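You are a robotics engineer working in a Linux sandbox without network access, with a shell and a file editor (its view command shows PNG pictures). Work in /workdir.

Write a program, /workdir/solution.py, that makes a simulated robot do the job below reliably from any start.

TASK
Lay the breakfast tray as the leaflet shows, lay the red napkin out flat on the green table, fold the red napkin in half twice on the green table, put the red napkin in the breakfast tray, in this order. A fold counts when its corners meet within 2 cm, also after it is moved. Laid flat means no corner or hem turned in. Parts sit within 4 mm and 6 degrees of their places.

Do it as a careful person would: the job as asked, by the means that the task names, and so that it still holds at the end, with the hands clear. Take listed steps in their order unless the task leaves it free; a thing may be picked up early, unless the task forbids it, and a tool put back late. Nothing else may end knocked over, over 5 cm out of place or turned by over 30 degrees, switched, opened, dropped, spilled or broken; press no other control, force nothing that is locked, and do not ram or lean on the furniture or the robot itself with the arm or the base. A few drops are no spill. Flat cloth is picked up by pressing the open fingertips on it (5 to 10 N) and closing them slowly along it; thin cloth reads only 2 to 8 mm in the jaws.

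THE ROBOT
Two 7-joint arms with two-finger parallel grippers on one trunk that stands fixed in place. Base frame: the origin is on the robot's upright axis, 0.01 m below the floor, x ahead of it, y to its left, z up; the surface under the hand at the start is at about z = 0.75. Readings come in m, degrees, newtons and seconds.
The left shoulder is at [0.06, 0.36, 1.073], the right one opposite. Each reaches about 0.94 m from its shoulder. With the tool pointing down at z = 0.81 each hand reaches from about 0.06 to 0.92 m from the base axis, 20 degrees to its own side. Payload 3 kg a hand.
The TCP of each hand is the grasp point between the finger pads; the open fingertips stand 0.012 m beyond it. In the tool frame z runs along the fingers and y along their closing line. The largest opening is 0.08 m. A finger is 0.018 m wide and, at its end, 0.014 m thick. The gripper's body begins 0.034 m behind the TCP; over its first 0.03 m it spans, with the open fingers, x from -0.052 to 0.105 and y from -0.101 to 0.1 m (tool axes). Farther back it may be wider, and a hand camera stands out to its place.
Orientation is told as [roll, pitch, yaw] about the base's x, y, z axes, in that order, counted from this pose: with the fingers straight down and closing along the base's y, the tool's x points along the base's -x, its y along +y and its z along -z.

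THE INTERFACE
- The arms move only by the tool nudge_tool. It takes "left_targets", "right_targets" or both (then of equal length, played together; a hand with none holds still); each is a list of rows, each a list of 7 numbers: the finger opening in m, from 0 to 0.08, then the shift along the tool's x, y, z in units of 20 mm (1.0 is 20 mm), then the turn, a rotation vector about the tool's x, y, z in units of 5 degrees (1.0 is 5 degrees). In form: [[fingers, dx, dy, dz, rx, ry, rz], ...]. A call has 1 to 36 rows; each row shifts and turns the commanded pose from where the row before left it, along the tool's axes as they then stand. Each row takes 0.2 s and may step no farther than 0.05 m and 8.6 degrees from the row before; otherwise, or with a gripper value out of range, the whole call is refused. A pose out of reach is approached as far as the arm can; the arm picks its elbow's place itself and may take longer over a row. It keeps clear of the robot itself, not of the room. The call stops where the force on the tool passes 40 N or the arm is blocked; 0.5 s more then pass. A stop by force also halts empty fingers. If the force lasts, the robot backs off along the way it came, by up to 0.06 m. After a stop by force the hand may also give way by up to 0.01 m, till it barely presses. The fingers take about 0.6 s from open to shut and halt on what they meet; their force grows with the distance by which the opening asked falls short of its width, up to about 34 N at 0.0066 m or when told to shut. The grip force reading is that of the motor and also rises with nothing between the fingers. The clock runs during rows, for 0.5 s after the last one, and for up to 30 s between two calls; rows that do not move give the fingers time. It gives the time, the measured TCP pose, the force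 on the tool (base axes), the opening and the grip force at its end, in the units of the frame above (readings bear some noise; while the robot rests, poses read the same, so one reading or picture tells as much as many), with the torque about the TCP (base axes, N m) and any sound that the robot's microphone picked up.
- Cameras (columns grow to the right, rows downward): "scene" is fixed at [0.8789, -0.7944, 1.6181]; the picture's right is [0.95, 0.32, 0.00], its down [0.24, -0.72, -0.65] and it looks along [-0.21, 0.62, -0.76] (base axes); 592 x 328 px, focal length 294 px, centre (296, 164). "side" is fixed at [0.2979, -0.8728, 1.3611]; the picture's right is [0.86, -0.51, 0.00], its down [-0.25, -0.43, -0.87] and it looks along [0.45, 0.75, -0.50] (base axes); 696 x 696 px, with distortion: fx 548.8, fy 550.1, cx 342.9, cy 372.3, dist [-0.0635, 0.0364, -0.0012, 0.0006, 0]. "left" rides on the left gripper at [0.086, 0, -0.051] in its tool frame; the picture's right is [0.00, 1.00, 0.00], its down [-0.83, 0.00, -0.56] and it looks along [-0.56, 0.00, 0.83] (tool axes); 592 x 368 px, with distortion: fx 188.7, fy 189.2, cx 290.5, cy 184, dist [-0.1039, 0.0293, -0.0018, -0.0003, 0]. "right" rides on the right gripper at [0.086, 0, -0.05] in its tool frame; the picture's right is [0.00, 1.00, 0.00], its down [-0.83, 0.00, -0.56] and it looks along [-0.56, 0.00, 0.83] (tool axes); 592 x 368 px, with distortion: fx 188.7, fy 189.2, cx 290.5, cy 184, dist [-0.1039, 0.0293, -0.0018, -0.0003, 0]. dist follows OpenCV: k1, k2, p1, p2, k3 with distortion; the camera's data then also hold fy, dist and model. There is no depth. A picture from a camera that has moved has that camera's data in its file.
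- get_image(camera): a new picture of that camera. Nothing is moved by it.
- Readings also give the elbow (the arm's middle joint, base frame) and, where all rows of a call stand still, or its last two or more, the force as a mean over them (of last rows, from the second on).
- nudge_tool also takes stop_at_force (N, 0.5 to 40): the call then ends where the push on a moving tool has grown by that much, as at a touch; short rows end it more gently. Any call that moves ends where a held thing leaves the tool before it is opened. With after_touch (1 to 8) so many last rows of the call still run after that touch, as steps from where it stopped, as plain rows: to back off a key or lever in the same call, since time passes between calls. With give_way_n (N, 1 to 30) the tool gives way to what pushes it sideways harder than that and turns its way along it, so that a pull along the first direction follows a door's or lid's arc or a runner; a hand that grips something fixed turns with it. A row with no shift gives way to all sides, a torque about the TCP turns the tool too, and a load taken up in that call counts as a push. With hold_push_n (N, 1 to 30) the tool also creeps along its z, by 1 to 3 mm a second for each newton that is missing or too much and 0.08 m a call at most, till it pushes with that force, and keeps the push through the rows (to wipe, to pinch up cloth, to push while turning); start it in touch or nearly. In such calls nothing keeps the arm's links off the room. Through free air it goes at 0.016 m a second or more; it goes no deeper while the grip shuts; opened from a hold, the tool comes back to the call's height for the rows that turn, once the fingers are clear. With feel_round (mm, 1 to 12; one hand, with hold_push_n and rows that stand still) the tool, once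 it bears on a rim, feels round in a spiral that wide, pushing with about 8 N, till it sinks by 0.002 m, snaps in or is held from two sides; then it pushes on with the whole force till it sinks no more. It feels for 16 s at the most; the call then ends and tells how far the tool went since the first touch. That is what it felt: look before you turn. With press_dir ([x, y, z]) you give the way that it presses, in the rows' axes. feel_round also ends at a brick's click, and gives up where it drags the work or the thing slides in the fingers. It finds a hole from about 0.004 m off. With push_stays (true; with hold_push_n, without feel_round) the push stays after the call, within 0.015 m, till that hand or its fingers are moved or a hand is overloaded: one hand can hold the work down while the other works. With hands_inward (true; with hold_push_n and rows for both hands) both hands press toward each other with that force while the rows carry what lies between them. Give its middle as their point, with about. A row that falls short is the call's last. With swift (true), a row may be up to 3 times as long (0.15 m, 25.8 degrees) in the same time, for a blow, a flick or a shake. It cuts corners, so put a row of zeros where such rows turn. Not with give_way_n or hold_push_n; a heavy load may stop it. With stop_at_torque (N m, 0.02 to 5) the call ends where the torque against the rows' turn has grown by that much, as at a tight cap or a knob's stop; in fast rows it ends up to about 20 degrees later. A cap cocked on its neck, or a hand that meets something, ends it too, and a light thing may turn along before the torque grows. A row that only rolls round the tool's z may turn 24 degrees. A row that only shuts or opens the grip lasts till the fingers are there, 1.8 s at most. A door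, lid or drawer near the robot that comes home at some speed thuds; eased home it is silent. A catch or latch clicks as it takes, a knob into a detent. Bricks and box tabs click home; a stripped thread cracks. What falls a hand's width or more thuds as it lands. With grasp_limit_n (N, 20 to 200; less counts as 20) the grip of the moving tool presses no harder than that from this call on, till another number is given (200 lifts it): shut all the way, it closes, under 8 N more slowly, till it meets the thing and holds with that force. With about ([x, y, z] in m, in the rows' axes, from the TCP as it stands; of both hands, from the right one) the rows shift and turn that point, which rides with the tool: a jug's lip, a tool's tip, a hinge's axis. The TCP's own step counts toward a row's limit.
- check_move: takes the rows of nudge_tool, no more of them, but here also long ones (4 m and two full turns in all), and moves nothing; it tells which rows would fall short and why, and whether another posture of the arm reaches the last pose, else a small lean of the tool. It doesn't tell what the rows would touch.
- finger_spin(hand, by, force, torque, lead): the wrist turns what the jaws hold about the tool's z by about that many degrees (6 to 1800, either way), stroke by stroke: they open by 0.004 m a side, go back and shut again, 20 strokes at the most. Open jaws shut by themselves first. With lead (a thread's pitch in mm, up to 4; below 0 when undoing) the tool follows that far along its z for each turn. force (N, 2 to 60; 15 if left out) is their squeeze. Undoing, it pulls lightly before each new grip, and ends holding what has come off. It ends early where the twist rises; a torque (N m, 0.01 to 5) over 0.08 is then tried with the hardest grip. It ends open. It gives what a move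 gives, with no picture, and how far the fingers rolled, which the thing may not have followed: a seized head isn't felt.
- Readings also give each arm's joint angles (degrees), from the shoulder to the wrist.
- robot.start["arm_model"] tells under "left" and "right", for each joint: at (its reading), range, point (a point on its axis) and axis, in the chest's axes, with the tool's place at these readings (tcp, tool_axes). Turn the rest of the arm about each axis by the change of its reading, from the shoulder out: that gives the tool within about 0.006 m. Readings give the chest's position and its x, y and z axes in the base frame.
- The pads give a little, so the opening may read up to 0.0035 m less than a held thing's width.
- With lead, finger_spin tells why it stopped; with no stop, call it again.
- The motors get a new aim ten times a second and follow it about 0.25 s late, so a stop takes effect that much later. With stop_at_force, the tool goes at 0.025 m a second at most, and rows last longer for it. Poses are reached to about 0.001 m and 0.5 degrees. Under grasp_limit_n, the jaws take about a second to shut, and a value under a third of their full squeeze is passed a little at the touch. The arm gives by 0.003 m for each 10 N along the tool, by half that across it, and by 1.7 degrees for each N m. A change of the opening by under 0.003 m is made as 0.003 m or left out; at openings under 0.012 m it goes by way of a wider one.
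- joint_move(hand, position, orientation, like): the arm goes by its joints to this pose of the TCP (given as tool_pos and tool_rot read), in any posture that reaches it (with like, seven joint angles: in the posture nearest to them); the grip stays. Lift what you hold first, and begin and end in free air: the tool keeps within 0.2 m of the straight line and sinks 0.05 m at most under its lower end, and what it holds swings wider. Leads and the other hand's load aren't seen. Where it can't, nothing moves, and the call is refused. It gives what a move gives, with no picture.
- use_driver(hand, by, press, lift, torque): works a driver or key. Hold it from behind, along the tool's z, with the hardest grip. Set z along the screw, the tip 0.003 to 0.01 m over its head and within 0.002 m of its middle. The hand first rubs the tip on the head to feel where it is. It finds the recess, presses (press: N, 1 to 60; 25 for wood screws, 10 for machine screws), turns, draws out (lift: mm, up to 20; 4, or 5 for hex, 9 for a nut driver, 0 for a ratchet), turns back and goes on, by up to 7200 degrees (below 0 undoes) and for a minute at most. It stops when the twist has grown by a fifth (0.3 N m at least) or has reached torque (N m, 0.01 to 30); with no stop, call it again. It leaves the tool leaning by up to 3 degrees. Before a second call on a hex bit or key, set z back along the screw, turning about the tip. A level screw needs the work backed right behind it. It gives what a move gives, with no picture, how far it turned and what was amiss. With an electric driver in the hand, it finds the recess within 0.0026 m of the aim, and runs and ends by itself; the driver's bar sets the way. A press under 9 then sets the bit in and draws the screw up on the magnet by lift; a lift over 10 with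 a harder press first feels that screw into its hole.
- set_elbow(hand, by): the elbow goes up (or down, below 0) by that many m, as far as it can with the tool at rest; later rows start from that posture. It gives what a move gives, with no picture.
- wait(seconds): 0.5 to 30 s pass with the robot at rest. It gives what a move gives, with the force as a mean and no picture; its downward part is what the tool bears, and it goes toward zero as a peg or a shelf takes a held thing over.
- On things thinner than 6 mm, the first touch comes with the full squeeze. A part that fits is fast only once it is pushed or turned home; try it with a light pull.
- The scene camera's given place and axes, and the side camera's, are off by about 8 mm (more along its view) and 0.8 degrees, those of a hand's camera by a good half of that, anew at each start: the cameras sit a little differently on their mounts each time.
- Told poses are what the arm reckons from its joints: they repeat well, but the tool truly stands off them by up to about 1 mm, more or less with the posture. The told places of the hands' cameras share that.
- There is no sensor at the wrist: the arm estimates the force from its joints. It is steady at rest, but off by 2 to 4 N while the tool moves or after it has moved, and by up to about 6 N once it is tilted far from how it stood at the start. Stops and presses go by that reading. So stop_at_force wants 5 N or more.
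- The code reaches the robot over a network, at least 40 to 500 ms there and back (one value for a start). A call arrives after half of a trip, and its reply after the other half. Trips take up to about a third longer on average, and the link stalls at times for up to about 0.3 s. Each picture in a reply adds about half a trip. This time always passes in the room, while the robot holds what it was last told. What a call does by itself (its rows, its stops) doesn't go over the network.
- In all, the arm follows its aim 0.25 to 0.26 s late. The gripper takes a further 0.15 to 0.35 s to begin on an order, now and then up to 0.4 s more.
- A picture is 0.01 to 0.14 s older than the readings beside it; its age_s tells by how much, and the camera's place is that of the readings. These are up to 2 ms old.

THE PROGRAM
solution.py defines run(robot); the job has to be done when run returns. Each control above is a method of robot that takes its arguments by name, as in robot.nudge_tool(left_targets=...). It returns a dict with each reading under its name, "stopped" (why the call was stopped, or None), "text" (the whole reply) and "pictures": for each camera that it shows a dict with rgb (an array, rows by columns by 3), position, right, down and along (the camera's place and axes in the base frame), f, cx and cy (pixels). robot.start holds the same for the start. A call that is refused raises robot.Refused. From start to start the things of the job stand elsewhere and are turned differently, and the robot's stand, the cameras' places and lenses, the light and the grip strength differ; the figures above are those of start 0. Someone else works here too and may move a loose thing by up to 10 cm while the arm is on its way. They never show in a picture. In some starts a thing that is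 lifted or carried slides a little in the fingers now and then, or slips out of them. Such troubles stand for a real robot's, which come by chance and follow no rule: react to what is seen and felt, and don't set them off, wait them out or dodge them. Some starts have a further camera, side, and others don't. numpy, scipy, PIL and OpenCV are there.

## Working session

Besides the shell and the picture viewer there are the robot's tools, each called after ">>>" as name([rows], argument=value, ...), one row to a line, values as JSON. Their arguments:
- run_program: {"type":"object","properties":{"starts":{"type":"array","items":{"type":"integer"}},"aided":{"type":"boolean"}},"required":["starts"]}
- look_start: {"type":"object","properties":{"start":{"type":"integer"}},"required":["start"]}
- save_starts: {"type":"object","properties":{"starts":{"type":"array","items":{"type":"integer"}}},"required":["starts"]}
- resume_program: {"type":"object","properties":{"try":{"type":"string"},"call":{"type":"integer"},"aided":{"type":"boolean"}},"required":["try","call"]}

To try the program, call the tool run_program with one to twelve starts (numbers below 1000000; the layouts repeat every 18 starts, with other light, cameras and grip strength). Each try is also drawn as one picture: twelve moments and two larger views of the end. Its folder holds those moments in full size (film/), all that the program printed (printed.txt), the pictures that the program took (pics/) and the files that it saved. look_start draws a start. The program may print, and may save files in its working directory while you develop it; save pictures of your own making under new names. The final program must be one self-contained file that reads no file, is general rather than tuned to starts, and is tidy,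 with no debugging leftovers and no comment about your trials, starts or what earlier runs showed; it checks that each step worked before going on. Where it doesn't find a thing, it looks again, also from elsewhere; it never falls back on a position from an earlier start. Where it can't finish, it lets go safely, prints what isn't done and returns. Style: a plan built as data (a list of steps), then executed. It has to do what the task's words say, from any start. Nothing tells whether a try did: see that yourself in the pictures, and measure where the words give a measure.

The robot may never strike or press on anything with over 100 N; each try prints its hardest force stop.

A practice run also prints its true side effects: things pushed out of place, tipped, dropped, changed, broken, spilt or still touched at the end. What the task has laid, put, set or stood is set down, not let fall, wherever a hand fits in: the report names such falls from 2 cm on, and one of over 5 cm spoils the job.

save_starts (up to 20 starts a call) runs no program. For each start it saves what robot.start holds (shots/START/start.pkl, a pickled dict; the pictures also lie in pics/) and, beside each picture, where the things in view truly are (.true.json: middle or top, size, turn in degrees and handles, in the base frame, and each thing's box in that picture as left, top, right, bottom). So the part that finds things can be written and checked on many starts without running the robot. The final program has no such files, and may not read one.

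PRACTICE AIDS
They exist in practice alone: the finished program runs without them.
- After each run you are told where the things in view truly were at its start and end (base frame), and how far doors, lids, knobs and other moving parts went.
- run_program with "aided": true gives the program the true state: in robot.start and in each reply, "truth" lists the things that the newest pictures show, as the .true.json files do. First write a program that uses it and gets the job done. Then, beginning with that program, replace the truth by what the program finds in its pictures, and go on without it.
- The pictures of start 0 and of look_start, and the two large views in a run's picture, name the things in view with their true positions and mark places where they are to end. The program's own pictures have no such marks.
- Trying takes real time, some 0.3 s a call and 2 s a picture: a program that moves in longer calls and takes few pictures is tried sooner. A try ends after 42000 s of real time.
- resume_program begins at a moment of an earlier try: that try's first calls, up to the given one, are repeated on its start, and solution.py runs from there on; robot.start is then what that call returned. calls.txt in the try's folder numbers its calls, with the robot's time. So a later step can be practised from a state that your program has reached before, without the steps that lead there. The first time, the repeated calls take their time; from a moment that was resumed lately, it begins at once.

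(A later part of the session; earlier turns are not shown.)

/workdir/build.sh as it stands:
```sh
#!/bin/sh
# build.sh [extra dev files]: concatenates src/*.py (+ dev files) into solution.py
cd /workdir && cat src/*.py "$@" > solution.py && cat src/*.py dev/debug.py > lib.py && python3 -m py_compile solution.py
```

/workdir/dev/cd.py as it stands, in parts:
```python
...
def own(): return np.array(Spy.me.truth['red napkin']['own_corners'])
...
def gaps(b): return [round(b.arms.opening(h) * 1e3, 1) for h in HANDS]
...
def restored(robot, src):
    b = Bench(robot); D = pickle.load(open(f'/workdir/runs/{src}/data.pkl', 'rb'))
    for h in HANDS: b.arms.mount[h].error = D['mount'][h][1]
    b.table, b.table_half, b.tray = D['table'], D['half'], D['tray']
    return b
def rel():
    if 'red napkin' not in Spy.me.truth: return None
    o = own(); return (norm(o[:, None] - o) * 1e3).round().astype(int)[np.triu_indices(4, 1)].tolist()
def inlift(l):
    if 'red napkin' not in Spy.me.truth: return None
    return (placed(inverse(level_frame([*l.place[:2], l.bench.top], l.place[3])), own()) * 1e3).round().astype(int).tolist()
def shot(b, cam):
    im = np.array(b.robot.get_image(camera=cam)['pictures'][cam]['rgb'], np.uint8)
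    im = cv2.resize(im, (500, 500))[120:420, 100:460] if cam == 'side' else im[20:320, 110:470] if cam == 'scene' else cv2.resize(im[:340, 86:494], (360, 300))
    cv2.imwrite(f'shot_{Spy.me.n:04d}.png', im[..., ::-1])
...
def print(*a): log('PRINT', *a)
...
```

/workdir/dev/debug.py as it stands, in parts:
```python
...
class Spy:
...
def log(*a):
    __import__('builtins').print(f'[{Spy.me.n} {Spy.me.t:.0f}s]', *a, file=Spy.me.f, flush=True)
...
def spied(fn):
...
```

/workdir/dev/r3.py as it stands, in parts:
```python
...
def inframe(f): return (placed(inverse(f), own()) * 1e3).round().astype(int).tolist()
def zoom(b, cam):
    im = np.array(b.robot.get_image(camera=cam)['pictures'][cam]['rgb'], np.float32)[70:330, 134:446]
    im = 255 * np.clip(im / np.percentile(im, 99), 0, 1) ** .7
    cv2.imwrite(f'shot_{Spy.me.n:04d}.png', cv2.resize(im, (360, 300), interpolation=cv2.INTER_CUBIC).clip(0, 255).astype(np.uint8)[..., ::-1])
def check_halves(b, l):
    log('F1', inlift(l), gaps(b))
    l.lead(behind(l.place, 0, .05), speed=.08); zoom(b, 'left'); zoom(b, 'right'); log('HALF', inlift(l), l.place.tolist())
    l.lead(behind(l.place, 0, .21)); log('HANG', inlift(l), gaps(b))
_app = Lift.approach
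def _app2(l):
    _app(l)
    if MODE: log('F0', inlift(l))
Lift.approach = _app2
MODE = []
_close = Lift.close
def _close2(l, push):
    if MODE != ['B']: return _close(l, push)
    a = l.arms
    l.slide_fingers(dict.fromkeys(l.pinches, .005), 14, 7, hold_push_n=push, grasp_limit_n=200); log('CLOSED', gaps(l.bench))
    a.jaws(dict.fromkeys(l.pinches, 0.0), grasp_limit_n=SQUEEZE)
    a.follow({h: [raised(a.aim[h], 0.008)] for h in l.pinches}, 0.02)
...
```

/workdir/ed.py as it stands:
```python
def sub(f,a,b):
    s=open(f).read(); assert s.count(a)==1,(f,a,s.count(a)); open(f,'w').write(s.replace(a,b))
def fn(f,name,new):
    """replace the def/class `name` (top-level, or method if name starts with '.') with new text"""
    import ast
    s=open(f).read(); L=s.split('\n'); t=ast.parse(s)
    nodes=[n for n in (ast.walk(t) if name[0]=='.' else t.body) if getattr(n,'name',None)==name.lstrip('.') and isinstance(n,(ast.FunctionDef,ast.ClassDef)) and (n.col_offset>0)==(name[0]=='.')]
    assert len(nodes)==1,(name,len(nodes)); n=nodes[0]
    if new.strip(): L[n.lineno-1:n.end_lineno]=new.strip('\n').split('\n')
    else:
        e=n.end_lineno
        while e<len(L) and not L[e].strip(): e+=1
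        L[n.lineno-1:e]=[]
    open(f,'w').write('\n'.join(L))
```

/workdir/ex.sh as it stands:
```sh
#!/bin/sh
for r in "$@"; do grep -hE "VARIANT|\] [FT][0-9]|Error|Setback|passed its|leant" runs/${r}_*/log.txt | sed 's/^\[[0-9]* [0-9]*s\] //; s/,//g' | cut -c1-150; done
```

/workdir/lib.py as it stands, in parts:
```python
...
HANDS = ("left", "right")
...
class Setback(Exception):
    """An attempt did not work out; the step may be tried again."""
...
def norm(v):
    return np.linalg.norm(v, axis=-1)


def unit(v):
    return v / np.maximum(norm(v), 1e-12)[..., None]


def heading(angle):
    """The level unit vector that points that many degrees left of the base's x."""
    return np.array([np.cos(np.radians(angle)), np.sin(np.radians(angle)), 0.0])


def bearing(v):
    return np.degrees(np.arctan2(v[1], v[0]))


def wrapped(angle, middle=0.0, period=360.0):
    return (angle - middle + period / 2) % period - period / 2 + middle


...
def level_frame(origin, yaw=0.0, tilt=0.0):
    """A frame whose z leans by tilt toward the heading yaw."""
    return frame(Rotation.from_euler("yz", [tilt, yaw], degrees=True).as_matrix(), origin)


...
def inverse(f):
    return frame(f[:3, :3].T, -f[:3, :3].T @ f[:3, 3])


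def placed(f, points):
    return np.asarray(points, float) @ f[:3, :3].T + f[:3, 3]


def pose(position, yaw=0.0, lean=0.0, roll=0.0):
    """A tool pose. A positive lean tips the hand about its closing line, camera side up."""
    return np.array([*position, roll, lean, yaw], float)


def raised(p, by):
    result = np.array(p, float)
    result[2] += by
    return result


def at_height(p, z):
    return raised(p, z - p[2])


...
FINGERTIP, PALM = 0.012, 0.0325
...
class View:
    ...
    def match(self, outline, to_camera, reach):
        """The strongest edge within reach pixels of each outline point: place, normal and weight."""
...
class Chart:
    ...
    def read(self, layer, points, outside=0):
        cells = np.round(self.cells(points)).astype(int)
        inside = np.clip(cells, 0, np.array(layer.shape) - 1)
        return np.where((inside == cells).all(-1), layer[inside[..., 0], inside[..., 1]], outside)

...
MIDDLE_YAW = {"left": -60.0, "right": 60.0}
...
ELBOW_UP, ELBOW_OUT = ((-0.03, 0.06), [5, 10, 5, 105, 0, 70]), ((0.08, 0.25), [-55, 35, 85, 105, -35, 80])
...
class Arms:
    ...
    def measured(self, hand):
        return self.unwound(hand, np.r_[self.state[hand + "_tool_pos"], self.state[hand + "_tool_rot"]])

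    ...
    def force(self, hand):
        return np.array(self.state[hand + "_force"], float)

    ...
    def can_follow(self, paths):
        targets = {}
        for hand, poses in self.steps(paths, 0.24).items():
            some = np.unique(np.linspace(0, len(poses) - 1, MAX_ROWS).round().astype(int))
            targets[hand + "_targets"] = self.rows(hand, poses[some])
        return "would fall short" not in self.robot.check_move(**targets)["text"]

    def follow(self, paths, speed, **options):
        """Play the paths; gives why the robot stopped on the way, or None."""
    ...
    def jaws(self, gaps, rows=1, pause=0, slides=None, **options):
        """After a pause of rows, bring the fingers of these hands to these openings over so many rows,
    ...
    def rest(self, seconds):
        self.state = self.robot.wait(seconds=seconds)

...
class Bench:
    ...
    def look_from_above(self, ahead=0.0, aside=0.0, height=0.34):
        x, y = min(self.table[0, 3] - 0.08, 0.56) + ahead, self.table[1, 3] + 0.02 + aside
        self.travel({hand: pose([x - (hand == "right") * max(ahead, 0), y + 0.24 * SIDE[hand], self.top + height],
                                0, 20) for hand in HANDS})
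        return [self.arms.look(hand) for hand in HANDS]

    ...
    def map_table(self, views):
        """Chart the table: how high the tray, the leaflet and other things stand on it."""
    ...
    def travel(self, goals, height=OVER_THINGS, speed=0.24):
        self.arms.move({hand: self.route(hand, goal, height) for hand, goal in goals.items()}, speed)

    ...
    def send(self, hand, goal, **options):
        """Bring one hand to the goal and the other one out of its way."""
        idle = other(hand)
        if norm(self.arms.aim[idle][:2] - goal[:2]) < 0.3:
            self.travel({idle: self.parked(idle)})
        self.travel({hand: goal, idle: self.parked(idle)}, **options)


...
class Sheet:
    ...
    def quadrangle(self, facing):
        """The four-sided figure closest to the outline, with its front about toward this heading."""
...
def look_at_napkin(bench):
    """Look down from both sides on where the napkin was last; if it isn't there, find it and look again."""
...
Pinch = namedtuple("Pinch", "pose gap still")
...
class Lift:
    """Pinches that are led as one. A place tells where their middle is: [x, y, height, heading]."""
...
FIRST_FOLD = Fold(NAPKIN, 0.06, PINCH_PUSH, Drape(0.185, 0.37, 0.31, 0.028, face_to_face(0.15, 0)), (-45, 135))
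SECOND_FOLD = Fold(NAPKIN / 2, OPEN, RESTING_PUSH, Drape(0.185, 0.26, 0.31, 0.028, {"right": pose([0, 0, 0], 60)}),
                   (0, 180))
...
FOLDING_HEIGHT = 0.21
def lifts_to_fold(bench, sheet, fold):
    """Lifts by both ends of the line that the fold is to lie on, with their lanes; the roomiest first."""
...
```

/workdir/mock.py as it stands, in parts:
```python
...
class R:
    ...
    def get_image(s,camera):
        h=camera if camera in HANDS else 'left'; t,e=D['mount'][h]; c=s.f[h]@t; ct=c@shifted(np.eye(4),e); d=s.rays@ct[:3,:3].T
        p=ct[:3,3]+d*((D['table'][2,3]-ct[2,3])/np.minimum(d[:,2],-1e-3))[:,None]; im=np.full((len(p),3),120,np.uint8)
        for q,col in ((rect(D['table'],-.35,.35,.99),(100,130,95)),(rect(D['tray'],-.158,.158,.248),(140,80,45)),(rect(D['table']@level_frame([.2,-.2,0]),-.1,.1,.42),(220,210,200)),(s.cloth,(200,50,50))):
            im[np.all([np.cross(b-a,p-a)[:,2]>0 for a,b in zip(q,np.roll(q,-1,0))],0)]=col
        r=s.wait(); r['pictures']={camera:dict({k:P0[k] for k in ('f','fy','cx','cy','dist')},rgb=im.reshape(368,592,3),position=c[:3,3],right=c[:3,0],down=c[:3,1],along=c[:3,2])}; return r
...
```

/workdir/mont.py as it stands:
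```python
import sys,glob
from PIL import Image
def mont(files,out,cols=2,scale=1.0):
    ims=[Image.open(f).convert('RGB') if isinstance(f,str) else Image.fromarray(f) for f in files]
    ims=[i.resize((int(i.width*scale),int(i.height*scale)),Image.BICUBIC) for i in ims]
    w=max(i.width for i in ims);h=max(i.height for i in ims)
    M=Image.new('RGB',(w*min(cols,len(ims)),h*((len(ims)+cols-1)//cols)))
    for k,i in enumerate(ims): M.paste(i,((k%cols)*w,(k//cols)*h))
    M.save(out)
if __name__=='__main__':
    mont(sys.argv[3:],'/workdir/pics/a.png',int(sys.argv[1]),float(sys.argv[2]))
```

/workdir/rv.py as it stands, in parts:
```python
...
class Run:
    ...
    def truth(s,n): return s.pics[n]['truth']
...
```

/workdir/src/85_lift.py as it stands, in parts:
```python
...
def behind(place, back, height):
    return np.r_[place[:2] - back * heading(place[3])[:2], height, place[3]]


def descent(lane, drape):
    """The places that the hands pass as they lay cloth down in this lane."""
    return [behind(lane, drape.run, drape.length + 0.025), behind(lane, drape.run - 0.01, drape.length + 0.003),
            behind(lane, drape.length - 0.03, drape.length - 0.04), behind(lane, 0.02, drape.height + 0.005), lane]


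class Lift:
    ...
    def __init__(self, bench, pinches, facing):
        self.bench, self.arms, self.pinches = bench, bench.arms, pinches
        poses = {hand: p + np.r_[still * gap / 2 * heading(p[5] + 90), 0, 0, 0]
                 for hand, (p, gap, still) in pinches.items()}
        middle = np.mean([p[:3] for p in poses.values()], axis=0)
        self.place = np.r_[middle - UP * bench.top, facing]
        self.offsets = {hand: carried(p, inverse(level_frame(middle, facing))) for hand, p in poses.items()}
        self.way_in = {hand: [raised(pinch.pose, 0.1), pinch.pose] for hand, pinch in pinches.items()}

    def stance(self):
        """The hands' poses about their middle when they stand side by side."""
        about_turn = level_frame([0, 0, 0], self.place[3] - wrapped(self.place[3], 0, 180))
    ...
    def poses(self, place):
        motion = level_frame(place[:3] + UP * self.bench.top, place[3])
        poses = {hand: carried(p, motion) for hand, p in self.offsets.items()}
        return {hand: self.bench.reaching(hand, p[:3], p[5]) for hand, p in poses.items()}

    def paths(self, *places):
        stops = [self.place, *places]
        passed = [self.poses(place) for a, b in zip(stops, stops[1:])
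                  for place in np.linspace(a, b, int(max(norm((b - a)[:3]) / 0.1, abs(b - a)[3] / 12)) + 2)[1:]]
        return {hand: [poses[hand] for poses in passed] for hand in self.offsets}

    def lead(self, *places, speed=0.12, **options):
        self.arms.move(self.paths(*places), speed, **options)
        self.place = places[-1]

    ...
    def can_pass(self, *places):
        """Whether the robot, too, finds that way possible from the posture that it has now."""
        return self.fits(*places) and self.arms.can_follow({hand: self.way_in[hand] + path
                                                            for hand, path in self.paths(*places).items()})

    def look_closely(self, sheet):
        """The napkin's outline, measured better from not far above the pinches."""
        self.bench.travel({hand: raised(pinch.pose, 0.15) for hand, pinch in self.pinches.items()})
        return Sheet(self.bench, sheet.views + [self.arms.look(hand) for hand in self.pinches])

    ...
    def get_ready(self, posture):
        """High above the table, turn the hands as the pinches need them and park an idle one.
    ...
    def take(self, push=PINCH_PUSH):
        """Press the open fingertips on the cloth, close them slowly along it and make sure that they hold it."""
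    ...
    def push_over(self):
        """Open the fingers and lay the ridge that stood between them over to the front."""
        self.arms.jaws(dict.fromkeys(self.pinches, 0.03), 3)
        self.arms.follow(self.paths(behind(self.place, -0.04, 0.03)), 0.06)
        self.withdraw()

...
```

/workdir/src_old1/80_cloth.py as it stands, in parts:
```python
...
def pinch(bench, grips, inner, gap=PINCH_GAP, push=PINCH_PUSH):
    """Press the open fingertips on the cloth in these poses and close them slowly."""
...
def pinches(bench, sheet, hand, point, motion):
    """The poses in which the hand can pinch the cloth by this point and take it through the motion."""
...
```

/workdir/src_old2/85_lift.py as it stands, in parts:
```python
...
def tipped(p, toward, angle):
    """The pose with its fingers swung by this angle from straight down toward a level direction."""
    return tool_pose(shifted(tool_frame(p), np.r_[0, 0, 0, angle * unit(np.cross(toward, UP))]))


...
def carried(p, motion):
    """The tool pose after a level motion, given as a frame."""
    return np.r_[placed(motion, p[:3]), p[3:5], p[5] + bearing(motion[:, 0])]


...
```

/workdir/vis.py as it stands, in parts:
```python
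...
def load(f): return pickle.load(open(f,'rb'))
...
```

```bash
cd /workdir && grep -h -E "FOLD|F0|F1|HALF|HANG |^\S+ \S+ lay |push_over" runs/063_start19/log.txt | sed -n 8,40p | cut -c1-220; cat mock.py | head -80
```

```text
[475 1077s] lay ([16, 149], 12, 'run10', [1.9, 2.1], [[-54, 132, 34], [-21, -142, 20], [-228, -194, 1], [-236, 143, 10]])
[501 1137s] lay ([-223, 176], 192, 'run60', [1.8, 2.1], [[-314, -202, 1], [-329, 170, 1], [25, 126, 14], [23, -132, 51]])
[560 1243s] FOLD 1 0.06 A
[571 1265s] F0 [[-185, -178, 1], [-182, 192, 1], [189, 184, 1], [184, -183, 1]]
[573 1284s] F1 [[-161, -183, 1], [-162, 190, 1], [164, 186, 1], [161, -181, 1]] [2.1, 2.2]
[576 1285s] HALF [[-158, -183, 1], [-158, 190, 1], [159, 184, 1], [159, -178, 1]] [0.49596489598455806, 0.015767646648242775, 0.05, 197.63606930702161]
[577 1288s] HANG [[-21, -184, 30], [-2, 183, 29], [-1, 184, 28], [5, -179, 32]] [2.1, 2.2]
[581 1300s] lay ([-144, 284], 147, 'run130', [2.1, 2.2], [[-166, -185, 8], [-167, 189, 1], [-159, 186, 2], [-161, -181, 6]])
[584 1305s] push_over [[-167, -185, 8], [-167, 189, 1], [-160, 186, 2], [-162, -180, 6]]
[587 1308s] FOLDED [374, 371, 7, 8, 370, 366]
[587 1308s] FOLD 2 0.08 A
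[599 1323s] F0 [[190, -89, 8], [-185, -98, 1], [-181, -90, 2], [185, -83, 6]]
[601 1341s] F1 [[151, -87, 1], [-147, -98, 1], [-145, -91, 1], [163, -63, 10]] [2.9, 3.2]
[604 1342s] HALF [[141, -87, 1], [-139, -96, 1], [-139, -89, 1], [155, -62, 11]] [0.5267310528577087, 0.03733247193038907, 0.05, 55.021732593876976]
[605 1344s] HANG [[9, -93, 47], [1, -95, 50], [-1, -90, 46], [12, -44, 17]] [2.9, 3.2]
[609 1355s] lay ([0, 167], 12, 'run130', [2.9, 3.2], [[-136, -96, 1], [-148, -96, 3], [-146, -91, 3], [-175, -47, 1]])
[612 1360s] push_over [[-136, -96, 1], [-148, -96, 3], [-146, -91, 3], [-175, -47, 1]]
[615 1363s] FOLDED [13, 12, 62, 6, 56, 52]
[643 1432s] push_over [[-187, -25, 26], [-185, -14, 26], [-184, -12, 25], [-181, 37, 20]]
[681 1523s] lay ([-162, -31], -105, 'run10', [80.0, 3.7], [[-116, -30, 1], [-32, -43, 2], [-55, -102, 1], [-82, -67, 1]])
[684 1532s] push_over [[-79, -22, 1], [6, -44, 3], [-18, -103, 1], [-44, -66, 1]]
[702 1581s] lay ([-180, 23], -125, 'run10', [2.9, 80.0], [[-254, 14, 1], [-81, -46, 11], [-65, -22, 14], [-29, 11, 19]])
[705 1586s] push_over [[-255, 13, 1], [-82, -47, 11], [-51, -44, 3], [13, 0, 3]]
[728 1635s] lay ([34, 167], 12, 'run60', [1.9, 3.2], [[-53, 167, 1], [-190, -110, 11], [-103, -71, 19], [-24, -87, 33]])
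[757 1692s] lay ([16, 167], 12, 'run60', [2.4, 2.2], [[-28, 107, 15], [-13, -127, 15], [-304, -109, 1], [-186, 74, 4]])
[784 1757s] lay ([16, 167], 12, 'run-20', [3.9, 2.2], [[-29, 149, 18], [-87, 21, 6], [-5, -147, 6], [-122, 132, 1]])
[830 1864s] lay ([106, 176], 12, 'run110', [4.3, 3.7], [[-20, 141, 1], [-35, -115, 15], [-42, -129, 34], [-6, 139, 21]])
"""smoke test of the napkin stage of solution.py with a kinematic fake robot"""
import os,sys,pickle,numpy as np,cv2,inspect
os.makedirs('/tmp/mock',exist_ok=True); sys.path.insert(0,'/workdir'); os.chdir('/tmp/mock')
import solution as S
from solution import *
D=pickle.load(open('/workdir/runs/015_start8/data.pkl','rb')); P0=[p for p in D['pics'].values() if p['cam']=='left'][0]
def rect(f,x0,x1,w): return placed(f,[[x1,w/2,0],[x0,w/2,0],[x0,-w/2,0],[x1,-w/2,0]])
class R:
    class Refused(Exception): pass
    def __init__(s):
        s.f={h:tool_frame(pose([.5,.25*SIDE[h],1.0])) for h in HANDS}; s.g=dict.fromkeys(HANDS,.08); s.cloth=rect(D['table']@level_frame([-.14,.1,0]),-.1,.1,.3); s.start=s.wait()
        K=np.array([[P0['f'],0,P0['cx']-.5],[0,P0['fy'],P0['cy']-.5],[0,0,1]]); px=np.indices((368,592))[::-1].reshape(2,-1).T.astype(float)
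        s.rays=np.c_[cv2.undistortPoints(px[:,None],K,np.array(P0['dist'],float))[:,0],np.ones(len(px))]
    def wait(s,**k):
        r={'time_s':0,'text':'time_s','stopped':None,'chest axes':np.eye(3),'chest position':[0,0,1.073],'truth':[dict(name='red napkin',own_corners=s.cloth,lies_open=1,centre=s.cloth.mean(0),top_z=.75)]}
        for h in HANDS: p=tool_pose(s.f[h]); r.update({h+'_tool_pos':p[:3],h+'_tool_rot':p[3:],h+'_finger_gap':max(s.g[h],.002),h+'_force':[0,0,0],h+'_elbow':[.1,.36*SIDE[h],1.3],h+'_joint angles':[0]*7})
        return r
    def joint_move(s,**k): return s.wait()
    def check_move(s,**k): return {'text':''}
    def nudge_tool(s,**k):
        n={len(k[h+'_targets']) for h in HANDS if h+'_targets' in k}; assert len(n)==1 and 0<max(n)<=36
        for h in HANDS:
            f0=s.f[h]
            for r in k.get(h+'_targets',[]):
                r=np.array(r); m=3 if k.get('swift') else 1; assert 0<=r[0]<=.08 and norm(r[1:4])*.02<=.05*m and norm(r[4:])*5<=8.6*m,r
                s.g[h]=r[0]; s.f[h]=s.f[h]@frame(Rotation.from_rotvec(r[4:]*5,degrees=True).as_matrix(),r[1:4]*.02)
            if h+'_targets' in k and k.get('hold_push_n') and s.g[h]==.08: s.cloth=placed(s.f[h]@inverse(f0),s.cloth)
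        return s.wait()
    def get_image(s,camera):
        h=camera if camera in HANDS else 'left'; t,e=D['mount'][h]; c=s.f[h]@t; ct=c@shifted(np.eye(4),e); d=s.rays@ct[:3,:3].T
        p=ct[:3,3]+d*((D['table'][2,3]-ct[2,3])/np.minimum(d[:,2],-1e-3))[:,None]; im=np.full((len(p),3),120,np.uint8)
        for q,col in ((rect(D['table'],-.35,.35,.99),(100,130,95)),(rect(D['tray'],-.158,.158,.248),(140,80,45)),(rect(D['table']@level_frame([.2,-.2,0]),-.1,.1,.42),(220,210,200)),(s.cloth,(200,50,50))):
            im[np.all([np.cross(b-a,p-a)[:,2]>0 for a,b in zip(q,np.roll(q,-1,0))],0)]=col
        r=s.wait(); r['pictures']={camera:dict({k:P0[k] for k in ('f','fy','cx','cy','dist')},rgb=im.reshape(368,592,3),position=c[:3,3],right=c[:3,0],down=c[:3,1],along=c[:3,2])}; return r
r=R()
def bearings(b):
    for h in HANDS: b.arms.mount[h].error=D['mount'][h][1]
    b.table,b.table_half,b.tray=D['table'],D['half'],D['tray']; b.map_table(b.look_from_above())
_lay=Lift.lay
def lay(l,lane,d,*a): _lay(l,lane,d,*a); r.cloth=rect(level_frame([*lane[:2],l.bench.top],lane[3]),.015-d.length,.015,.185 if d.width==SECOND_FOLD.drape.width else .364)
Lift.lay=lay
_un=Lift.push_over
def un(l,*a):
    _un(l,*a)
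    if len(l.pinches)==1: r.cloth=rect(D['tray']@level_frame([-.03,0,0],45),-.09,.09,.18)
Lift.push_over=un
S.PLAN[:]=[Step('b',bearings,(),1)]+[s._replace(attempts=2) for s in S.PLAN if 'napkin' in s.name and 'off' not in s.name]
S.run(r)
if os.path.exists('log.txt'): os.system("grep -A12 -E 'Traceback' log.txt | tail -8; grep -E 'PRINT|END' log.txt | cut -c1-150; rm log.txt")
```

```bash
cd /workdir && tail -22 dev/e9.py; cat sv.py; cat lg.sh
```

```text
    def see(tag): shot(b, 'side'); log('T2', tag, inlift(l)[2:], round(l.place[2] * 1e3))
    l.lead(mid, speed=.2); a.rest(2); see('hang')
    for name, way in (('toward', 1), ('away', -1)):
        l.lead(behind(mid, -.1 * way, .33)); a.rest(1); l.lead(behind(mid, -.1 * way, .305), behind(mid, 0, .28), behind(mid, .1 * way, .26), speed=.1); see(name); l.lead(mid); a.rest(1.5); see('hang')
    l.shake(-.08 * UP); a.rest(1); see('shaken')
    l.shake(-.09 * heading(yaw)); a.rest(1); see('swung')
def crop_at(b, cam, pt, half=60):
    v = b.arms.look(cam); c = v.project(pt()); x, y = int(np.clip(c[0] - half * 1.2, 0, 591 - half * 2.4)), int(np.clip(c[1] - half, 0, 367 - 2 * half))
    im = v.rgb[y:y + 2 * half, x:x + int(half * 2.4)]; im = 255 * np.clip(im / np.percentile(im, 99), 0, 1) ** .7
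    cv2.imwrite(f'shot_{Spy.me.n:04d}.png', cv2.resize(im, (360, 300), interpolation=cv2.INTER_CUBIC).clip(0, 255).astype(np.uint8)[..., ::-1])
def inspect(b, P):
    a = b.arms; sheet = look_at_napkin(b); yaw = bearing(b.table[:, 0]); c = sheet.quadrangle(yaw).corners; k4 = lambda: own()[3]
    a.move = lambda paths, speed=.24, **o: a.follow(paths, speed, **o)
    for y in (0, 70): b.travel({'right': pose(at_height(k4(), b.top + .04) + .03 * heading(y), y)}); crop_at(b, 'right', k4)
    l = Lift(b, {'left': Pinch(pose(at_height(c[1] + .056 * unit(c[0] - c[1]) + .018 * unit(c[2] - c[1]), b.top + FINGERTIP), yaw - 90), .055, 0)}, 0)
    l.get_ready(ELBOW_OUT); l.take(); l.lead(np.r_[.58, .02, .58, 0], speed=.2); a.rest(3); shot(b, 'side')
    for y, z in ((0, .0), (60, 0), (120, 0), (170, 0)): b.travel({'right': pose(k4() - .06 * heading(y) + UP * z, y, -25)}, .05); crop_at(b, 'right', k4, 50)
    log('T2', inlift(l))
def run(robot):
    P = variant(); b = restored(robot, P.get('src', '034_start7')); b.map_table(b.look_from_above()); b.napkin = at_height(np.array(Spy.me.truth['red napkin']['centre']), b.top)
    globals()[P['f']](b, P)
run = spied(run)
import sys,glob,re,numpy as np
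from PIL import Image
from mont import mont
# sv.py cols scale RUN... : shots and tops in order, a new row after each top
cols=int(sys.argv[1]); ims=[]
for r in sys.argv[3:]:
    fs=sorted(glob.glob(f'runs/{r}*/shot_*.png')+glob.glob(f'runs/{r}*/top_*.png'),key=lambda f:f[-8:])
    while fs and 'top_' in fs[0]: fs.pop(0)
    for f,g in zip(fs,fs[1:]+['']):
        if 'top_' in f and 'top_' in g: continue
        a=np.array(Image.open(f))
        ims.append(a[10:310,40:400] if 'top_' in f else a)
        if 'top_' in f: ims+=[np.zeros((300,360,3),np.uint8)]*(-len(ims)%cols)
mont(ims,'pics/a.png',cols,float(sys.argv[2]))
#!/bin/sh
# lg.sh run start from to : compact log
sed -n "${3:-1},${4:-999}p" runs/$1_start$2/log.txt | sed "s/np.float64//g; s/[',]//g; s/  */ /g; s/tilt /t/g; s/; the commanded pose is now the measured one//" | grep -v "touch (False" | cut -c1-${W:-170}
```

```bash
cd /workdir && python3 - <<'E'
from ed import *
f='src/85_lift.py'
sub(f,"""        self.way_in = {hand: [raised(pinch.pose, 0.1), pinch.pose] for hand, pinch in pinches.items()}

    def stance""","""        self.way_in = {hand: [raised(pinch.pose, 0.1), pinch.pose] for hand, pinch in pinches.items()}
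        self.trail = 0

    def stance""")
sub(f,"""        poses = {hand: carried(p, motion) for hand, p in self.offsets.items()}
        return {hand""","""        poses = {hand: carried(p, motion) for hand, p in self.offsets.items()}
        if self.trail:
            tilt = min(self.trail, np.interp(place[2], (0.02, 0.12), (0, 65)))
            return {hand: tipped(p, -heading(place[3]), tilt) for hand, p in poses.items()}
        return {hand""")
E
cat > dev/e10.py <<'E'
import json
def variant():
    q = json.load(open('/workdir/dev/queue.json')); json.dump(q[1:], open('/workdir/dev/queue.json', 'w')); log('VARIANT', q[0]); return q[0]
def fresh(b): b.robot.get_image(camera='scene')
def probe(b, h, pt, yaw, push=5):
    a = b.arms; a.gap[h] = 0.0
    p = pose(at_height(pt, b.top + FINGERTIP), yaw)
    b.travel({h: raised(p, .03)}, .04); a.follow({h: [raised(p, .007)]}, .025)
    a.jaws({h: 0.0}, 1, 9, {h: 0}, hold_push_n=push)
    z, f = a.measured(h)[2] - p[2], a.force(h)[2]
    a.follow({h: [raised(p, .03)]}, .08)
    return round(float(z * 1e3), 1), round(float(f), 1)
def do_fold(b, fold, V):
    if 'facings' in V: fold = fold._replace(facings=tuple(V['facings']))
    fold = fold._replace(gap=V.get('gap', fold.gap), push=V.get('push', fold.push))
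    globals()['HEM_INSET'] = V.get('hi', .018)
    sheet = look_at_napkin(b)
    for lift, *_ in islice(lifts_to_fold(b, sheet, fold), 1):
        lift.get_ready(ELBOW_OUT); sheet = lift.look_closely(sheet)
    for lift, lane, drape in lifts_to_fold(b, sheet, fold):
        if 'run' in V: drape = drape._replace(run=min(drape.run, V['run']))
        if lift.can_pass(behind(lift.place, 0, FOLDING_HEIGHT), *descent(lane, drape)): break
    else: raise Setback('no lane')
    log('F0', inlift(lift))
    lift.take(fold.push); log('F1', inlift(lift), gaps(b))
    b.creases = lane[3] + np.r_[0, b.creases[0] - lift.place[3]]
    lift.lead(behind(lift.place, 0, FOLDING_HEIGHT)); start, *onward = descent(lane, drape)
    b.napkin = at_height(behind(lane, drape.length / 2, 0)[:3], b.top)
    lift.lead(start, speed=.2)
    for t in range(V.get('tilt', 0), -1, -10):
        lift.trail = t
        if b.arms.can_follow(lift.paths(start, *onward)): break
    lift.lead(start); b.arms.rest(1.5); shot(b, 'side'); log('F2', 'tilt', t, inlift(lift), round(lane[3]), drape.run)
    for p in onward:
        lift.lead(p, speed=.08); log('F3', inlift(lift), round(p[2] * 1e3))
        if p is onward[1]: shot(b, 'side')
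    lift.push_over(); log('F4', inlift(lift), rel())
    return lane
def probes(b, sheet, lane):
    q = sheet.quadrangle(lane[3]); mid = q.corners.mean(axis=0); out = []
    k = q.corners[norm(q.corners - own()[0]).argmin()]; d = unit(mid - k); h = 'left' if k[1] > 0 else 'right'
    b.send(h, pose(at_height(k, b.top + .1), wrapped(bearing(d), MIDDLE_YAW[h], 180)))
    for s in (-.03, .0, .01, .02, .04, .08, -.03, .01):
        out.append((s, probe(b, h, k + s * d, wrapped(bearing(d), MIDDLE_YAW[h], 180))))
    log('T1', out); log('T2', inframe(level_frame(k, bearing(d))))
def folds(b, P):
    for fold, V in zip((FIRST_FOLD, SECOND_FOLD), P['v']):
        lane = do_fold(b, fold, V)
        if V.get('probe'): probes(b, look_at_napkin(b), lane)
    look_at_napkin(b)
def run(robot):
    P = variant(); b = restored(robot, P.get('src', '034_start7')); b.map_table(b.look_from_above()); b.napkin = at_height(np.array(Spy.me.truth['red napkin']['centre']), b.top)
    globals()[P['f']](b, P)
run = spied(run)
E
./build.sh dev/debug.py dev/cd.py dev/e10.py
echo '[{"f":"folds","v":[{"tilt":60,"facings":[135],"probe":1},{"tilt":60,"facings":[180],"probe":1}]}]' > dev/queue.json
```

```text
(no output)
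```

>>> resume_program(try="034_start7", call=305, aided=true)

```text
start 7: the program ran to its end; ended at 733 s after 69 calls; force stops 1, the hardest at 40 N; side effects: none; picture: runs/064_start7/film.png
truly, at the start (base frame, m): blue juice glass middle [0.682, 0.247, 0.79], turned -34.0 degrees; white egg cup middle [0.599, 0.129, 0.775], turned 44.0 degrees; small honey jar middle [0.743, 0.006, 0.772], turned -94.0 degrees; salt shaker middle [0.455, 0.145, 0.781], turned -88.0 degrees; white egg middle [0.517, 0.248, 0.768], turned 46.0 degrees; red napkin middle [0.606, -0.141, 0.769], its own corners [[0.62, -0.041, 0.756], [0.515, -0.115, 0.753], [0.532, -0.257, 0.749], [0.705, -0.144, 0.749]], 31% lying open; green table top [0.658, -0.129, 0.749], turned -88.0 degrees; breakfast tray top [0.488, -0.461, 0.755], turned -88.0 degrees; egg rest middle [0.391, 0.27, 0.756], turned -88.0 degrees; breakfast tray middle [0.522, -0.46, 0.758], turned -88.0 degrees
truly, at the end (base frame, m): blue juice glass middle [0.638, -0.375, 0.796], turned -35.0 degrees; white egg cup middle [0.641, -0.434, 0.781], turned -61.0 degrees; small honey jar middle [0.644, -0.491, 0.778], turned -49.0 degrees; salt shaker middle [0.646, -0.544, 0.787], turned -43.0 degrees; white egg middle [0.641, -0.434, 0.819], turned -148.0 degrees; red napkin middle [0.555, 0.103, 0.75], its own corners [[0.498, -0.088, 0.749], [0.743, 0.18, 0.749], [0.746, 0.181, 0.75], [0.492, -0.09, 0.749]], 51% lying open; green table top [0.658, -0.129, 0.749], turned -88.0 degrees; breakfast tray top [0.488, -0.462, 0.755], turned -88.0 degrees; egg rest middle [0.391, 0.27, 0.756], turned -88.0 degrees; breakfast tray middle [0.522, -0.46, 0.758], turned -88.0 degrees
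ion.py", line 2274, in probes
    log('T1', out); log('T2', inframe(level_frame(k, bearing(d))))
                              ^^^^^^^
NameError: name 'inframe' is not defined. Did you mean: 'frame'?
```

```bash
cd /workdir; ./ex.sh 064 | cut -c1-200; grep -h "T1\|CANNOT" runs/064*/log.txt | cut -c1-300; python3 sv.py 4 1 064
```

```text
VARIANT {'f': 'folds' 'v': [{'tilt': 60 'facings': [135] 'probe': 1} {'tilt': 60 'facings': [180] 'probe': 1}]}
F0 [[187 176 3] [175 -184 0] [-185 -186 0] [-181 183 0]]
F1 [[163 177 3] [157 -185 0] [-165 -187 0] [-159 184 0]] [2.1 2.1]
F2 tilt 60 [[-15 180 36] [-13 -183 37] [-13 -186 45] [-18 185 53]] 137 0.315
F3 [[-9 179 14] [-9 -183 15] [-9 -186 24] [-13 185 31]] 188
F3 [[-78 177 0] [-75 -183 0] [-80 -186 0] [-71 183 0]] 145
F3 [[-165 178 0] [-163 -185 0] [-164 -188 1] [-160 185 0]] 33
F3 [[-166 180 0] [-164 -185 0] [-165 -188 1] [-161 184 0]] 28
F4 [[-166 180 0] [-164 -185 0] [-165 -188 1] [-161 184 0]] [365 367 7 3 369 372]
T1 [(-0.03 (0.3 4.9)) (0.0 (2.1 5.3)) (0.01 (2.0 6.2)) (0.02 (2.2 5.0)) (0.04 (2.3 5.4)) (0.08 (2.1 5.6)) (-0.03 (0.3 5.5)) (0.01 (2.2 4.4))]
NameError: name 'inframe' is not defined. Did you mean: 'frame'?
[69 733s] T1 [(-0.03, (0.3, 4.9)), (0.0, (2.1, 5.3)), (0.01, (2.0, 6.2)), (0.02, (2.2, 5.0)), (0.04, (2.3, 5.4)), (0.08, (2.1, 5.6)), (-0.03, (0.3, 5.5)), (0.01, (2.2, 4.4))]
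    log('T1', out); log('T2', inframe(level_frame(k, bearing(d))))
```

```bash
cd /workdir && grep -n "  !" runs/064*/log.txt | cut -c1-260 | head; cat >> dev/cd.py <<'E'
def inframe(f): return (placed(inverse(f), own()) * 1e3).round().astype(int).tolist()
E
./build.sh dev/debug.py dev/cd.py dev/e10.py
echo '[{"f":"folds","v":[{"tilt":50,"facings":[135]},{"tilt":60,"facings":[180],"probe":1}]}]' > dev/queue.json
```

```text
(no output)
```

>>> resume_program(try="034_start7", call=305, aided=true)

```text
start 7: the program ran to its end; ended at 785 s after 99 calls; force stops 0; side effects: none; picture: runs/065_start7/film.png
truly, at the start (base frame, m): blue juice glass middle [0.682, 0.247, 0.79], turned -34.0 degrees; white egg cup middle [0.599, 0.129, 0.775], turned 44.0 degrees; small honey jar middle [0.743, 0.006, 0.772], turned -94.0 degrees; salt shaker middle [0.455, 0.145, 0.781], turned -88.0 degrees; white egg middle [0.517, 0.248, 0.768], turned 46.0 degrees; red napkin middle [0.606, -0.141, 0.769], its own corners [[0.62, -0.041, 0.756], [0.515, -0.115, 0.753], [0.532, -0.257, 0.749], [0.705, -0.144, 0.749]], 31% lying open; green table top [0.658, -0.129, 0.749], turned -88.0 degrees; breakfast tray top [0.488, -0.461, 0.755], turned -88.0 degrees; egg rest middle [0.391, 0.27, 0.756], turned -88.0 degrees; breakfast tray middle [0.522, -0.46, 0.758], turned -88.0 degrees
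truly, at the end (base frame, m): blue juice glass middle [0.638, -0.375, 0.796], turned -35.0 degrees; white egg cup middle [0.641, -0.434, 0.781], turned -61.0 degrees; small honey jar middle [0.644, -0.491, 0.778], turned -49.0 degrees; salt shaker middle [0.646, -0.544, 0.787], turned -43.0 degrees; white egg middle [0.641, -0.434, 0.819], turned -148.0 degrees; red napkin middle [0.443, 0.003, 0.754], its own corners [[0.524, -0.091, 0.75], [0.544, -0.059, 0.75], [0.527, -0.086, 0.751], [0.521, -0.091, 0.749]], 26% lying open; green table top [0.658, -0.129, 0.749], turned -88.0 degrees; breakfast tray top [0.488, -0.462, 0.755], turned -88.0 degrees; egg rest middle [0.391, 0.27, 0.756], turned -88.0 degrees
```

```bash
cd /workdir; ./ex.sh 065 | cut -c1-200; grep -h "CANNOT\|  !" runs/065*/log.txt | cut -c1-200 | head -8; python3 sv.py 4 1 065
```

```text
VARIANT {'f': 'folds' 'v': [{'tilt': 50 'facings': [135]} {'tilt': 60 'facings': [180] 'probe': 1}]}
F0 [[187 176 3] [175 -184 0] [-185 -186 0] [-181 183 0]]
F1 [[166 178 3] [157 -185 0] [-166 -186 0] [-157 185 0]] [2.1 2.1]
F2 tilt 50 [[-11 178 34] [-10 -185 37] [-10 -187 44] [-14 184 49]] 137 0.315
F3 [[-5 178 11] [-4 -184 16] [-4 -187 23] [-11 184 26]] 188
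F3 [[-75 175 0] [-72 -184 0] [-80 -186 0] [-78 183 0]] 145
F3 [[-165 180 0] [-163 -185 0] [-166 -187 1] [-166 183 0]] 33
F3 [[-165 179 0] [-163 -186 0] [-167 -188 1] [-165 183 0]] 28
F4 [[-165 179 0] [-163 -186 0] [-167 -188 1] [-165 183 0]] [365 367 4 4 369 371]
F0 [[181 93 0] [-183 94 0] [-185 98 1] [186 92 0]]
F1 [[142 96 0] [-154 88 0] [-150 94 0] [145 94 0]] [2.8 3.2]
F2 tilt 60 [[-15 96 56] [-37 64 45] [-32 92 67] [-12 91 55]] 182 0.315
F3 [[-8 94 34] [-33 62 23] [-30 90 44] [-5 90 33]] 188
F3 [[-48 97 1] [-70 64 0] [-47 93 4] [-38 91 0]] 145
F3 [[-133 103 2] [-156 73 1] [-135 101 3] [-130 104 1]] 33
F3 [[-133 104 2] [-156 73 1] [-135 102 3] [-130 105 1]] 28
F4 [[-134 104 1] [-156 73 1] [-137 99 2] [-131 104 0]] [37 5 3 32 39 7]
T1 [(-0.03 (0.1 5.9)) (0.0 (0.4 6.7)) (0.01 (2.4 5.2)) (0.02 (2.9 4.8)) (0.04 (3.5 7.2)) (0.08 (3.1 5.1)) (-0.03 (0.3 4.8)) (0.01 (2.2 4.5))]
T2 [[11 12 -1] [18 -26 -1] [12 6 0] [13 14 -2]]
```

View /workdir/pics/a.png

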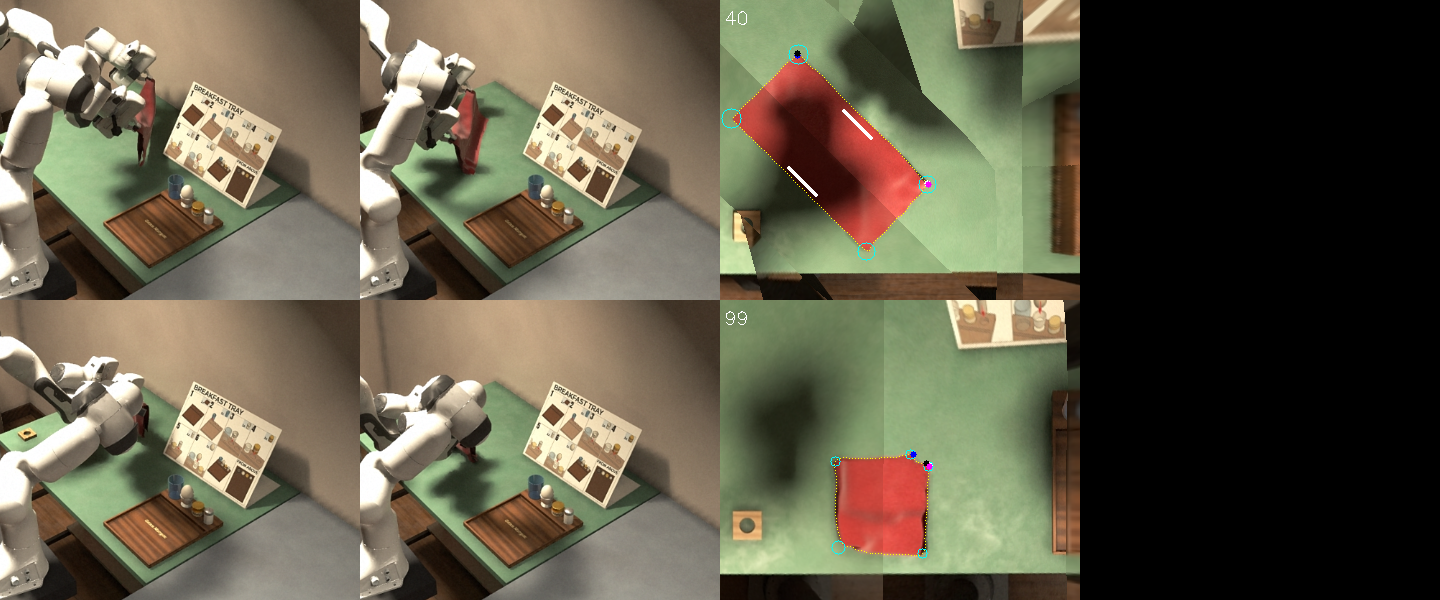

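```bash
cd /workdir && cat > t20.py <<'E'
import pickle,sys,re,numpy as np
for r in sys.argv[1:]:
    D=pickle.load(open(f'runs/{r}/data.pkl','rb')); J=dict(D['joints']); top=D['table'][2,3]
    ns=[int(m.group(1)) for l in open(f'runs/{r}/log.txt') if (m:=re.match(r'\[(\d+) \d+s\] F1',l))]
    n=ns[-1]
    for k in range(n-3,n+1):
        if k in J:
            print(r,k,*[(h[0],np.round(J[k][h+'_tool_rot'],2).tolist(),round((J[k][h+'_tool_pos'][2]-top-.012)*1e3,1),np.round(J[k][h+'_force'],0).tolist(),round(J[k][h+'_finger_gap']*1e3,1)) for h in ('left','right')])
E
python3 t20.py 065_start7 063_start19 | sed 's/np.float64//g'
```

```text
065_start7 42 ('l', [0.0, -0.1, -42.2], (40.1), [-1.0, 2.0, -1.0], 80.1) ('r', [0.0, 0.1, 137.8], (39.1), [1.0, 1.0, -2.0], 80.1)
065_start7 43 ('l', [0.0, -0.1, -42.2], (4.7), [-0.0, 2.0, -1.0], 80.1) ('r', [0.0, 0.0, 137.9], (4.9), [0.0, -0.0, -1.0], 80.1)
065_start7 44 ('l', [0.1, -0.2, -42.3], (2.0), [2.0, 1.0, 6.0], 2.8) ('r', [-0.1, 0.4, 138.0], (2.4), [-1.0, -2.0, 6.0], 3.2)
065_start7 45 ('l', [0.1, -0.1, -42.3], (8.7), [1.0, 1.0, 1.0], 2.8) ('r', [0.0, 0.4, 138.0], (7.1), [-0.0, 0.0, -3.0], 3.2)
063_start19 598 ('l', [0.0, 0.1, -34.8], (40.2), [-1.0, 1.0, -1.0], 79.6) ('r', [-0.1, 0.0, 144.8], (40.2), [-4.0, -1.0, -2.0], 80.0)
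063_start19 599 ('l', [0.0, 0.0, -34.9], (5.4), [-0.0, 2.0, 1.0], 79.6) ('r', [0.0, 0.0, 144.8], (4.6), [-0.0, -2.0, 0.0], 80.0)
063_start19 600 ('l', [0.1, -0.2, -35.1], (2.0), [-0.0, 2.0, 6.0], 2.9) ('r', [-0.4, 0.1, 144.8], (2.3), [0.0, -1.0, 6.0], 3.2)
063_start19 601 ('l', [0.0, -0.1, -35.1], (8.1), [-1.0, 2.0, -1.0], 2.9) ('r', [-0.3, 0.1, 144.8], (7.9), [-1.0, -0.0, -4.0], 3.2)
```

```bash
cd /workdir && sed -n '344,352p' runs/065_start7/calls.txt | cut -c1-150; python3 - <<'E'
s=open('dev/e10.py').read()
s=s.replace("def run(robot):\n    P = variant(); b = restored(robot, P.get('src', '034_start7')); b.map_table","""def zoom(b, cam):
    im = np.array(b.robot.get_image(camera=cam)['pictures'][cam]['rgb'], np.float32)[130:320, 176:404]
    im = 255 * np.clip(im / np.percentile(im, 99), 0, 1) ** .6
    cv2.imwrite(f'shot_{Spy.me.n:04d}.png', cv2.resize(im, (360, 300), interpolation=cv2.INTER_CUBIC).clip(0, 255).astype(np.uint8)[..., ::-1])
def mom(b): return [round(float(np.array(b.arms.state[h + '_moment']) @ heading(b.arms.aim[h][5])), 2) for h in HANDS]
def in_place(b, V):
    a = b.arms; b.reaching = lambda h, p, y: pose(p, y)
    l = Lift(b, {h: Pinch(at_height(a.aim[h], b.top + FINGERTIP), a.gap[h], 0) for h in HANDS}, a.aim['left'][5] - 90)
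    fresh(b); log('F0', inlift(l), mom(b))
    g0 = .08
    for k, g in enumerate(V.get('steps', [0])):
        a.jaws(dict.fromkeys(HANDS, g), max(2, round((g0 - g) / V.get('rate', .00667))), 7 if k == 0 else 1, dict(left=0, right=0), hold_push_n=V.get('push', 5), grasp_limit_n=21, push_stays=g > 0); g0 = g
        zoom(b, 'right'); log('F1', g, inlift(l), gaps(b), mom(b))
    a.follow({h: [raised(a.aim[h], .008)] for h in HANDS}, .02)
    for z in (.04, .08, .14, .21): l.lead(behind(l.place, 0, z), speed=.08); zoom(b, 'right'); log('F2', z, inlift(l), gaps(b))
    zoom(b, 'left'); shot(b, 'side'); shot(b, 'scene')
def run(robot):
    P = variant(); b = restored(robot, P.get('src', '034_start7'))
    if P['f'] == 'in_place': return in_place(b, P)
    b.map_table""")
open('dev/e10.py','w').write(s)
E
./build.sh dev/debug.py dev/cd.py dev/e10.py
echo '[{"f":"in_place"},{"f":"in_place","steps":[0.08,0.07,0.055,0.04,0.025,0.012,0]}]' > dev/queue.json
```

```text
344 674.5 s get_image
345 674.6 s get_image
346 676.1 s check_move
347 678.1 s nudge_tool
348 680.4 s nudge_tool
349 688.8 s nudge_tool
350 689.8 s nudge_tool
351 692.3 s nudge_tool
352 694.5 s nudge_tool
```

>>> resume_program(try="065_start7", call=348, aided=true)

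```text
start 7: the program ran to its end; ended at 698 s after 18 calls; force stops 0; side effects: red napkin is still touched; picture: runs/066_start7/film.png
truly, at the start (base frame, m): blue juice glass middle [0.682, 0.247, 0.79], turned -34.0 degrees; white egg cup middle [0.599, 0.129, 0.775], turned 44.0 degrees; small honey jar middle [0.743, 0.006, 0.772], turned -94.0 degrees; salt shaker middle [0.455, 0.145, 0.781], turned -88.0 degrees; white egg middle [0.517, 0.248, 0.768], turned 46.0 degrees; red napkin middle [0.606, -0.141, 0.769], its own corners [[0.62, -0.041, 0.756], [0.515, -0.115, 0.753], [0.532, -0.257, 0.749], [0.705, -0.144, 0.749]], 31% lying open; green table top [0.658, -0.129, 0.749], turned -88.0 degrees; breakfast tray top [0.488, -0.461, 0.755], turned -88.0 degrees; egg rest middle [0.391, 0.27, 0.756], turned -88.0 degrees; breakfast tray middle [0.522, -0.46, 0.758], turned -88.0 degrees
truly, at the end (base frame, m): blue juice glass middle [0.638, -0.375, 0.796], turned -35.0 degrees; white egg cup middle [0.641, -0.434, 0.781], turned -61.0 degrees; small honey jar middle [0.644, -0.491, 0.778], turned -49.0 degrees; salt shaker middle [0.646, -0.544, 0.787], turned -43.0 degrees; white egg middle [0.641, -0.434, 0.819], turned -148.0 degrees; red napkin middle [0.545, 0.105, 0.881], its own corners [[0.609, 0.039, 0.802], [0.6, 0.069, 0.779], [0.618, 0.055, 0.795], [0.6, 0.039, 0.799]], 6% lying open; green table top [0.658, -0.129, 0.749], turned -88.0 degrees; breakfast tray top [0.488, -0.462, 0.755], turned -88.0 degrees; egg rest middle [0.391, 0.27, 0.756], turned -88.0 degrees
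```

>>> resume_program(try="065_start7", call=348, aided=true)

```text
start 7: the program ran to its end; ended at 706 s after 30 calls; force stops 0; side effects: red napkin is still touched; picture: runs/067_start7/film.png
truly, at the start (base frame, m): blue juice glass middle [0.682, 0.247, 0.79], turned -34.0 degrees; white egg cup middle [0.599, 0.129, 0.775], turned 44.0 degrees; small honey jar middle [0.743, 0.006, 0.772], turned -94.0 degrees; salt shaker middle [0.455, 0.145, 0.781], turned -88.0 degrees; white egg middle [0.517, 0.248, 0.768], turned 46.0 degrees; red napkin middle [0.606, -0.141, 0.769], its own corners [[0.62, -0.041, 0.756], [0.515, -0.115, 0.753], [0.532, -0.257, 0.749], [0.705, -0.144, 0.749]], 31% lying open; green table top [0.658, -0.129, 0.749], turned -88.0 degrees; breakfast tray top [0.488, -0.461, 0.755], turned -88.0 degrees; egg rest middle [0.391, 0.27, 0.756], turned -88.0 degrees; breakfast tray middle [0.522, -0.46, 0.758], turned -88.0 degrees
truly, at the end (base frame, m): blue juice glass middle [0.638, -0.375, 0.796], turned -35.0 degrees; white egg cup middle [0.641, -0.434, 0.781], turned -61.0 degrees; small honey jar middle [0.644, -0.491, 0.778], turned -49.0 degrees; salt shaker middle [0.646, -0.544, 0.787], turned -43.0 degrees; white egg middle [0.641, -0.434, 0.819], turned -148.0 degrees; red napkin middle [0.546, 0.104, 0.882], its own corners [[0.609, 0.037, 0.804], [0.603, 0.067, 0.781], [0.618, 0.05, 0.798], [0.601, 0.038, 0.801]], 6% lying open; green table top [0.658, -0.129, 0.749], turned -88.0 degrees; breakfast tray top [0.488, -0.462, 0.755], turned -88.0 degrees; egg rest middle [0.391, 0.27, 0.756], turned -88.0 degrees
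```

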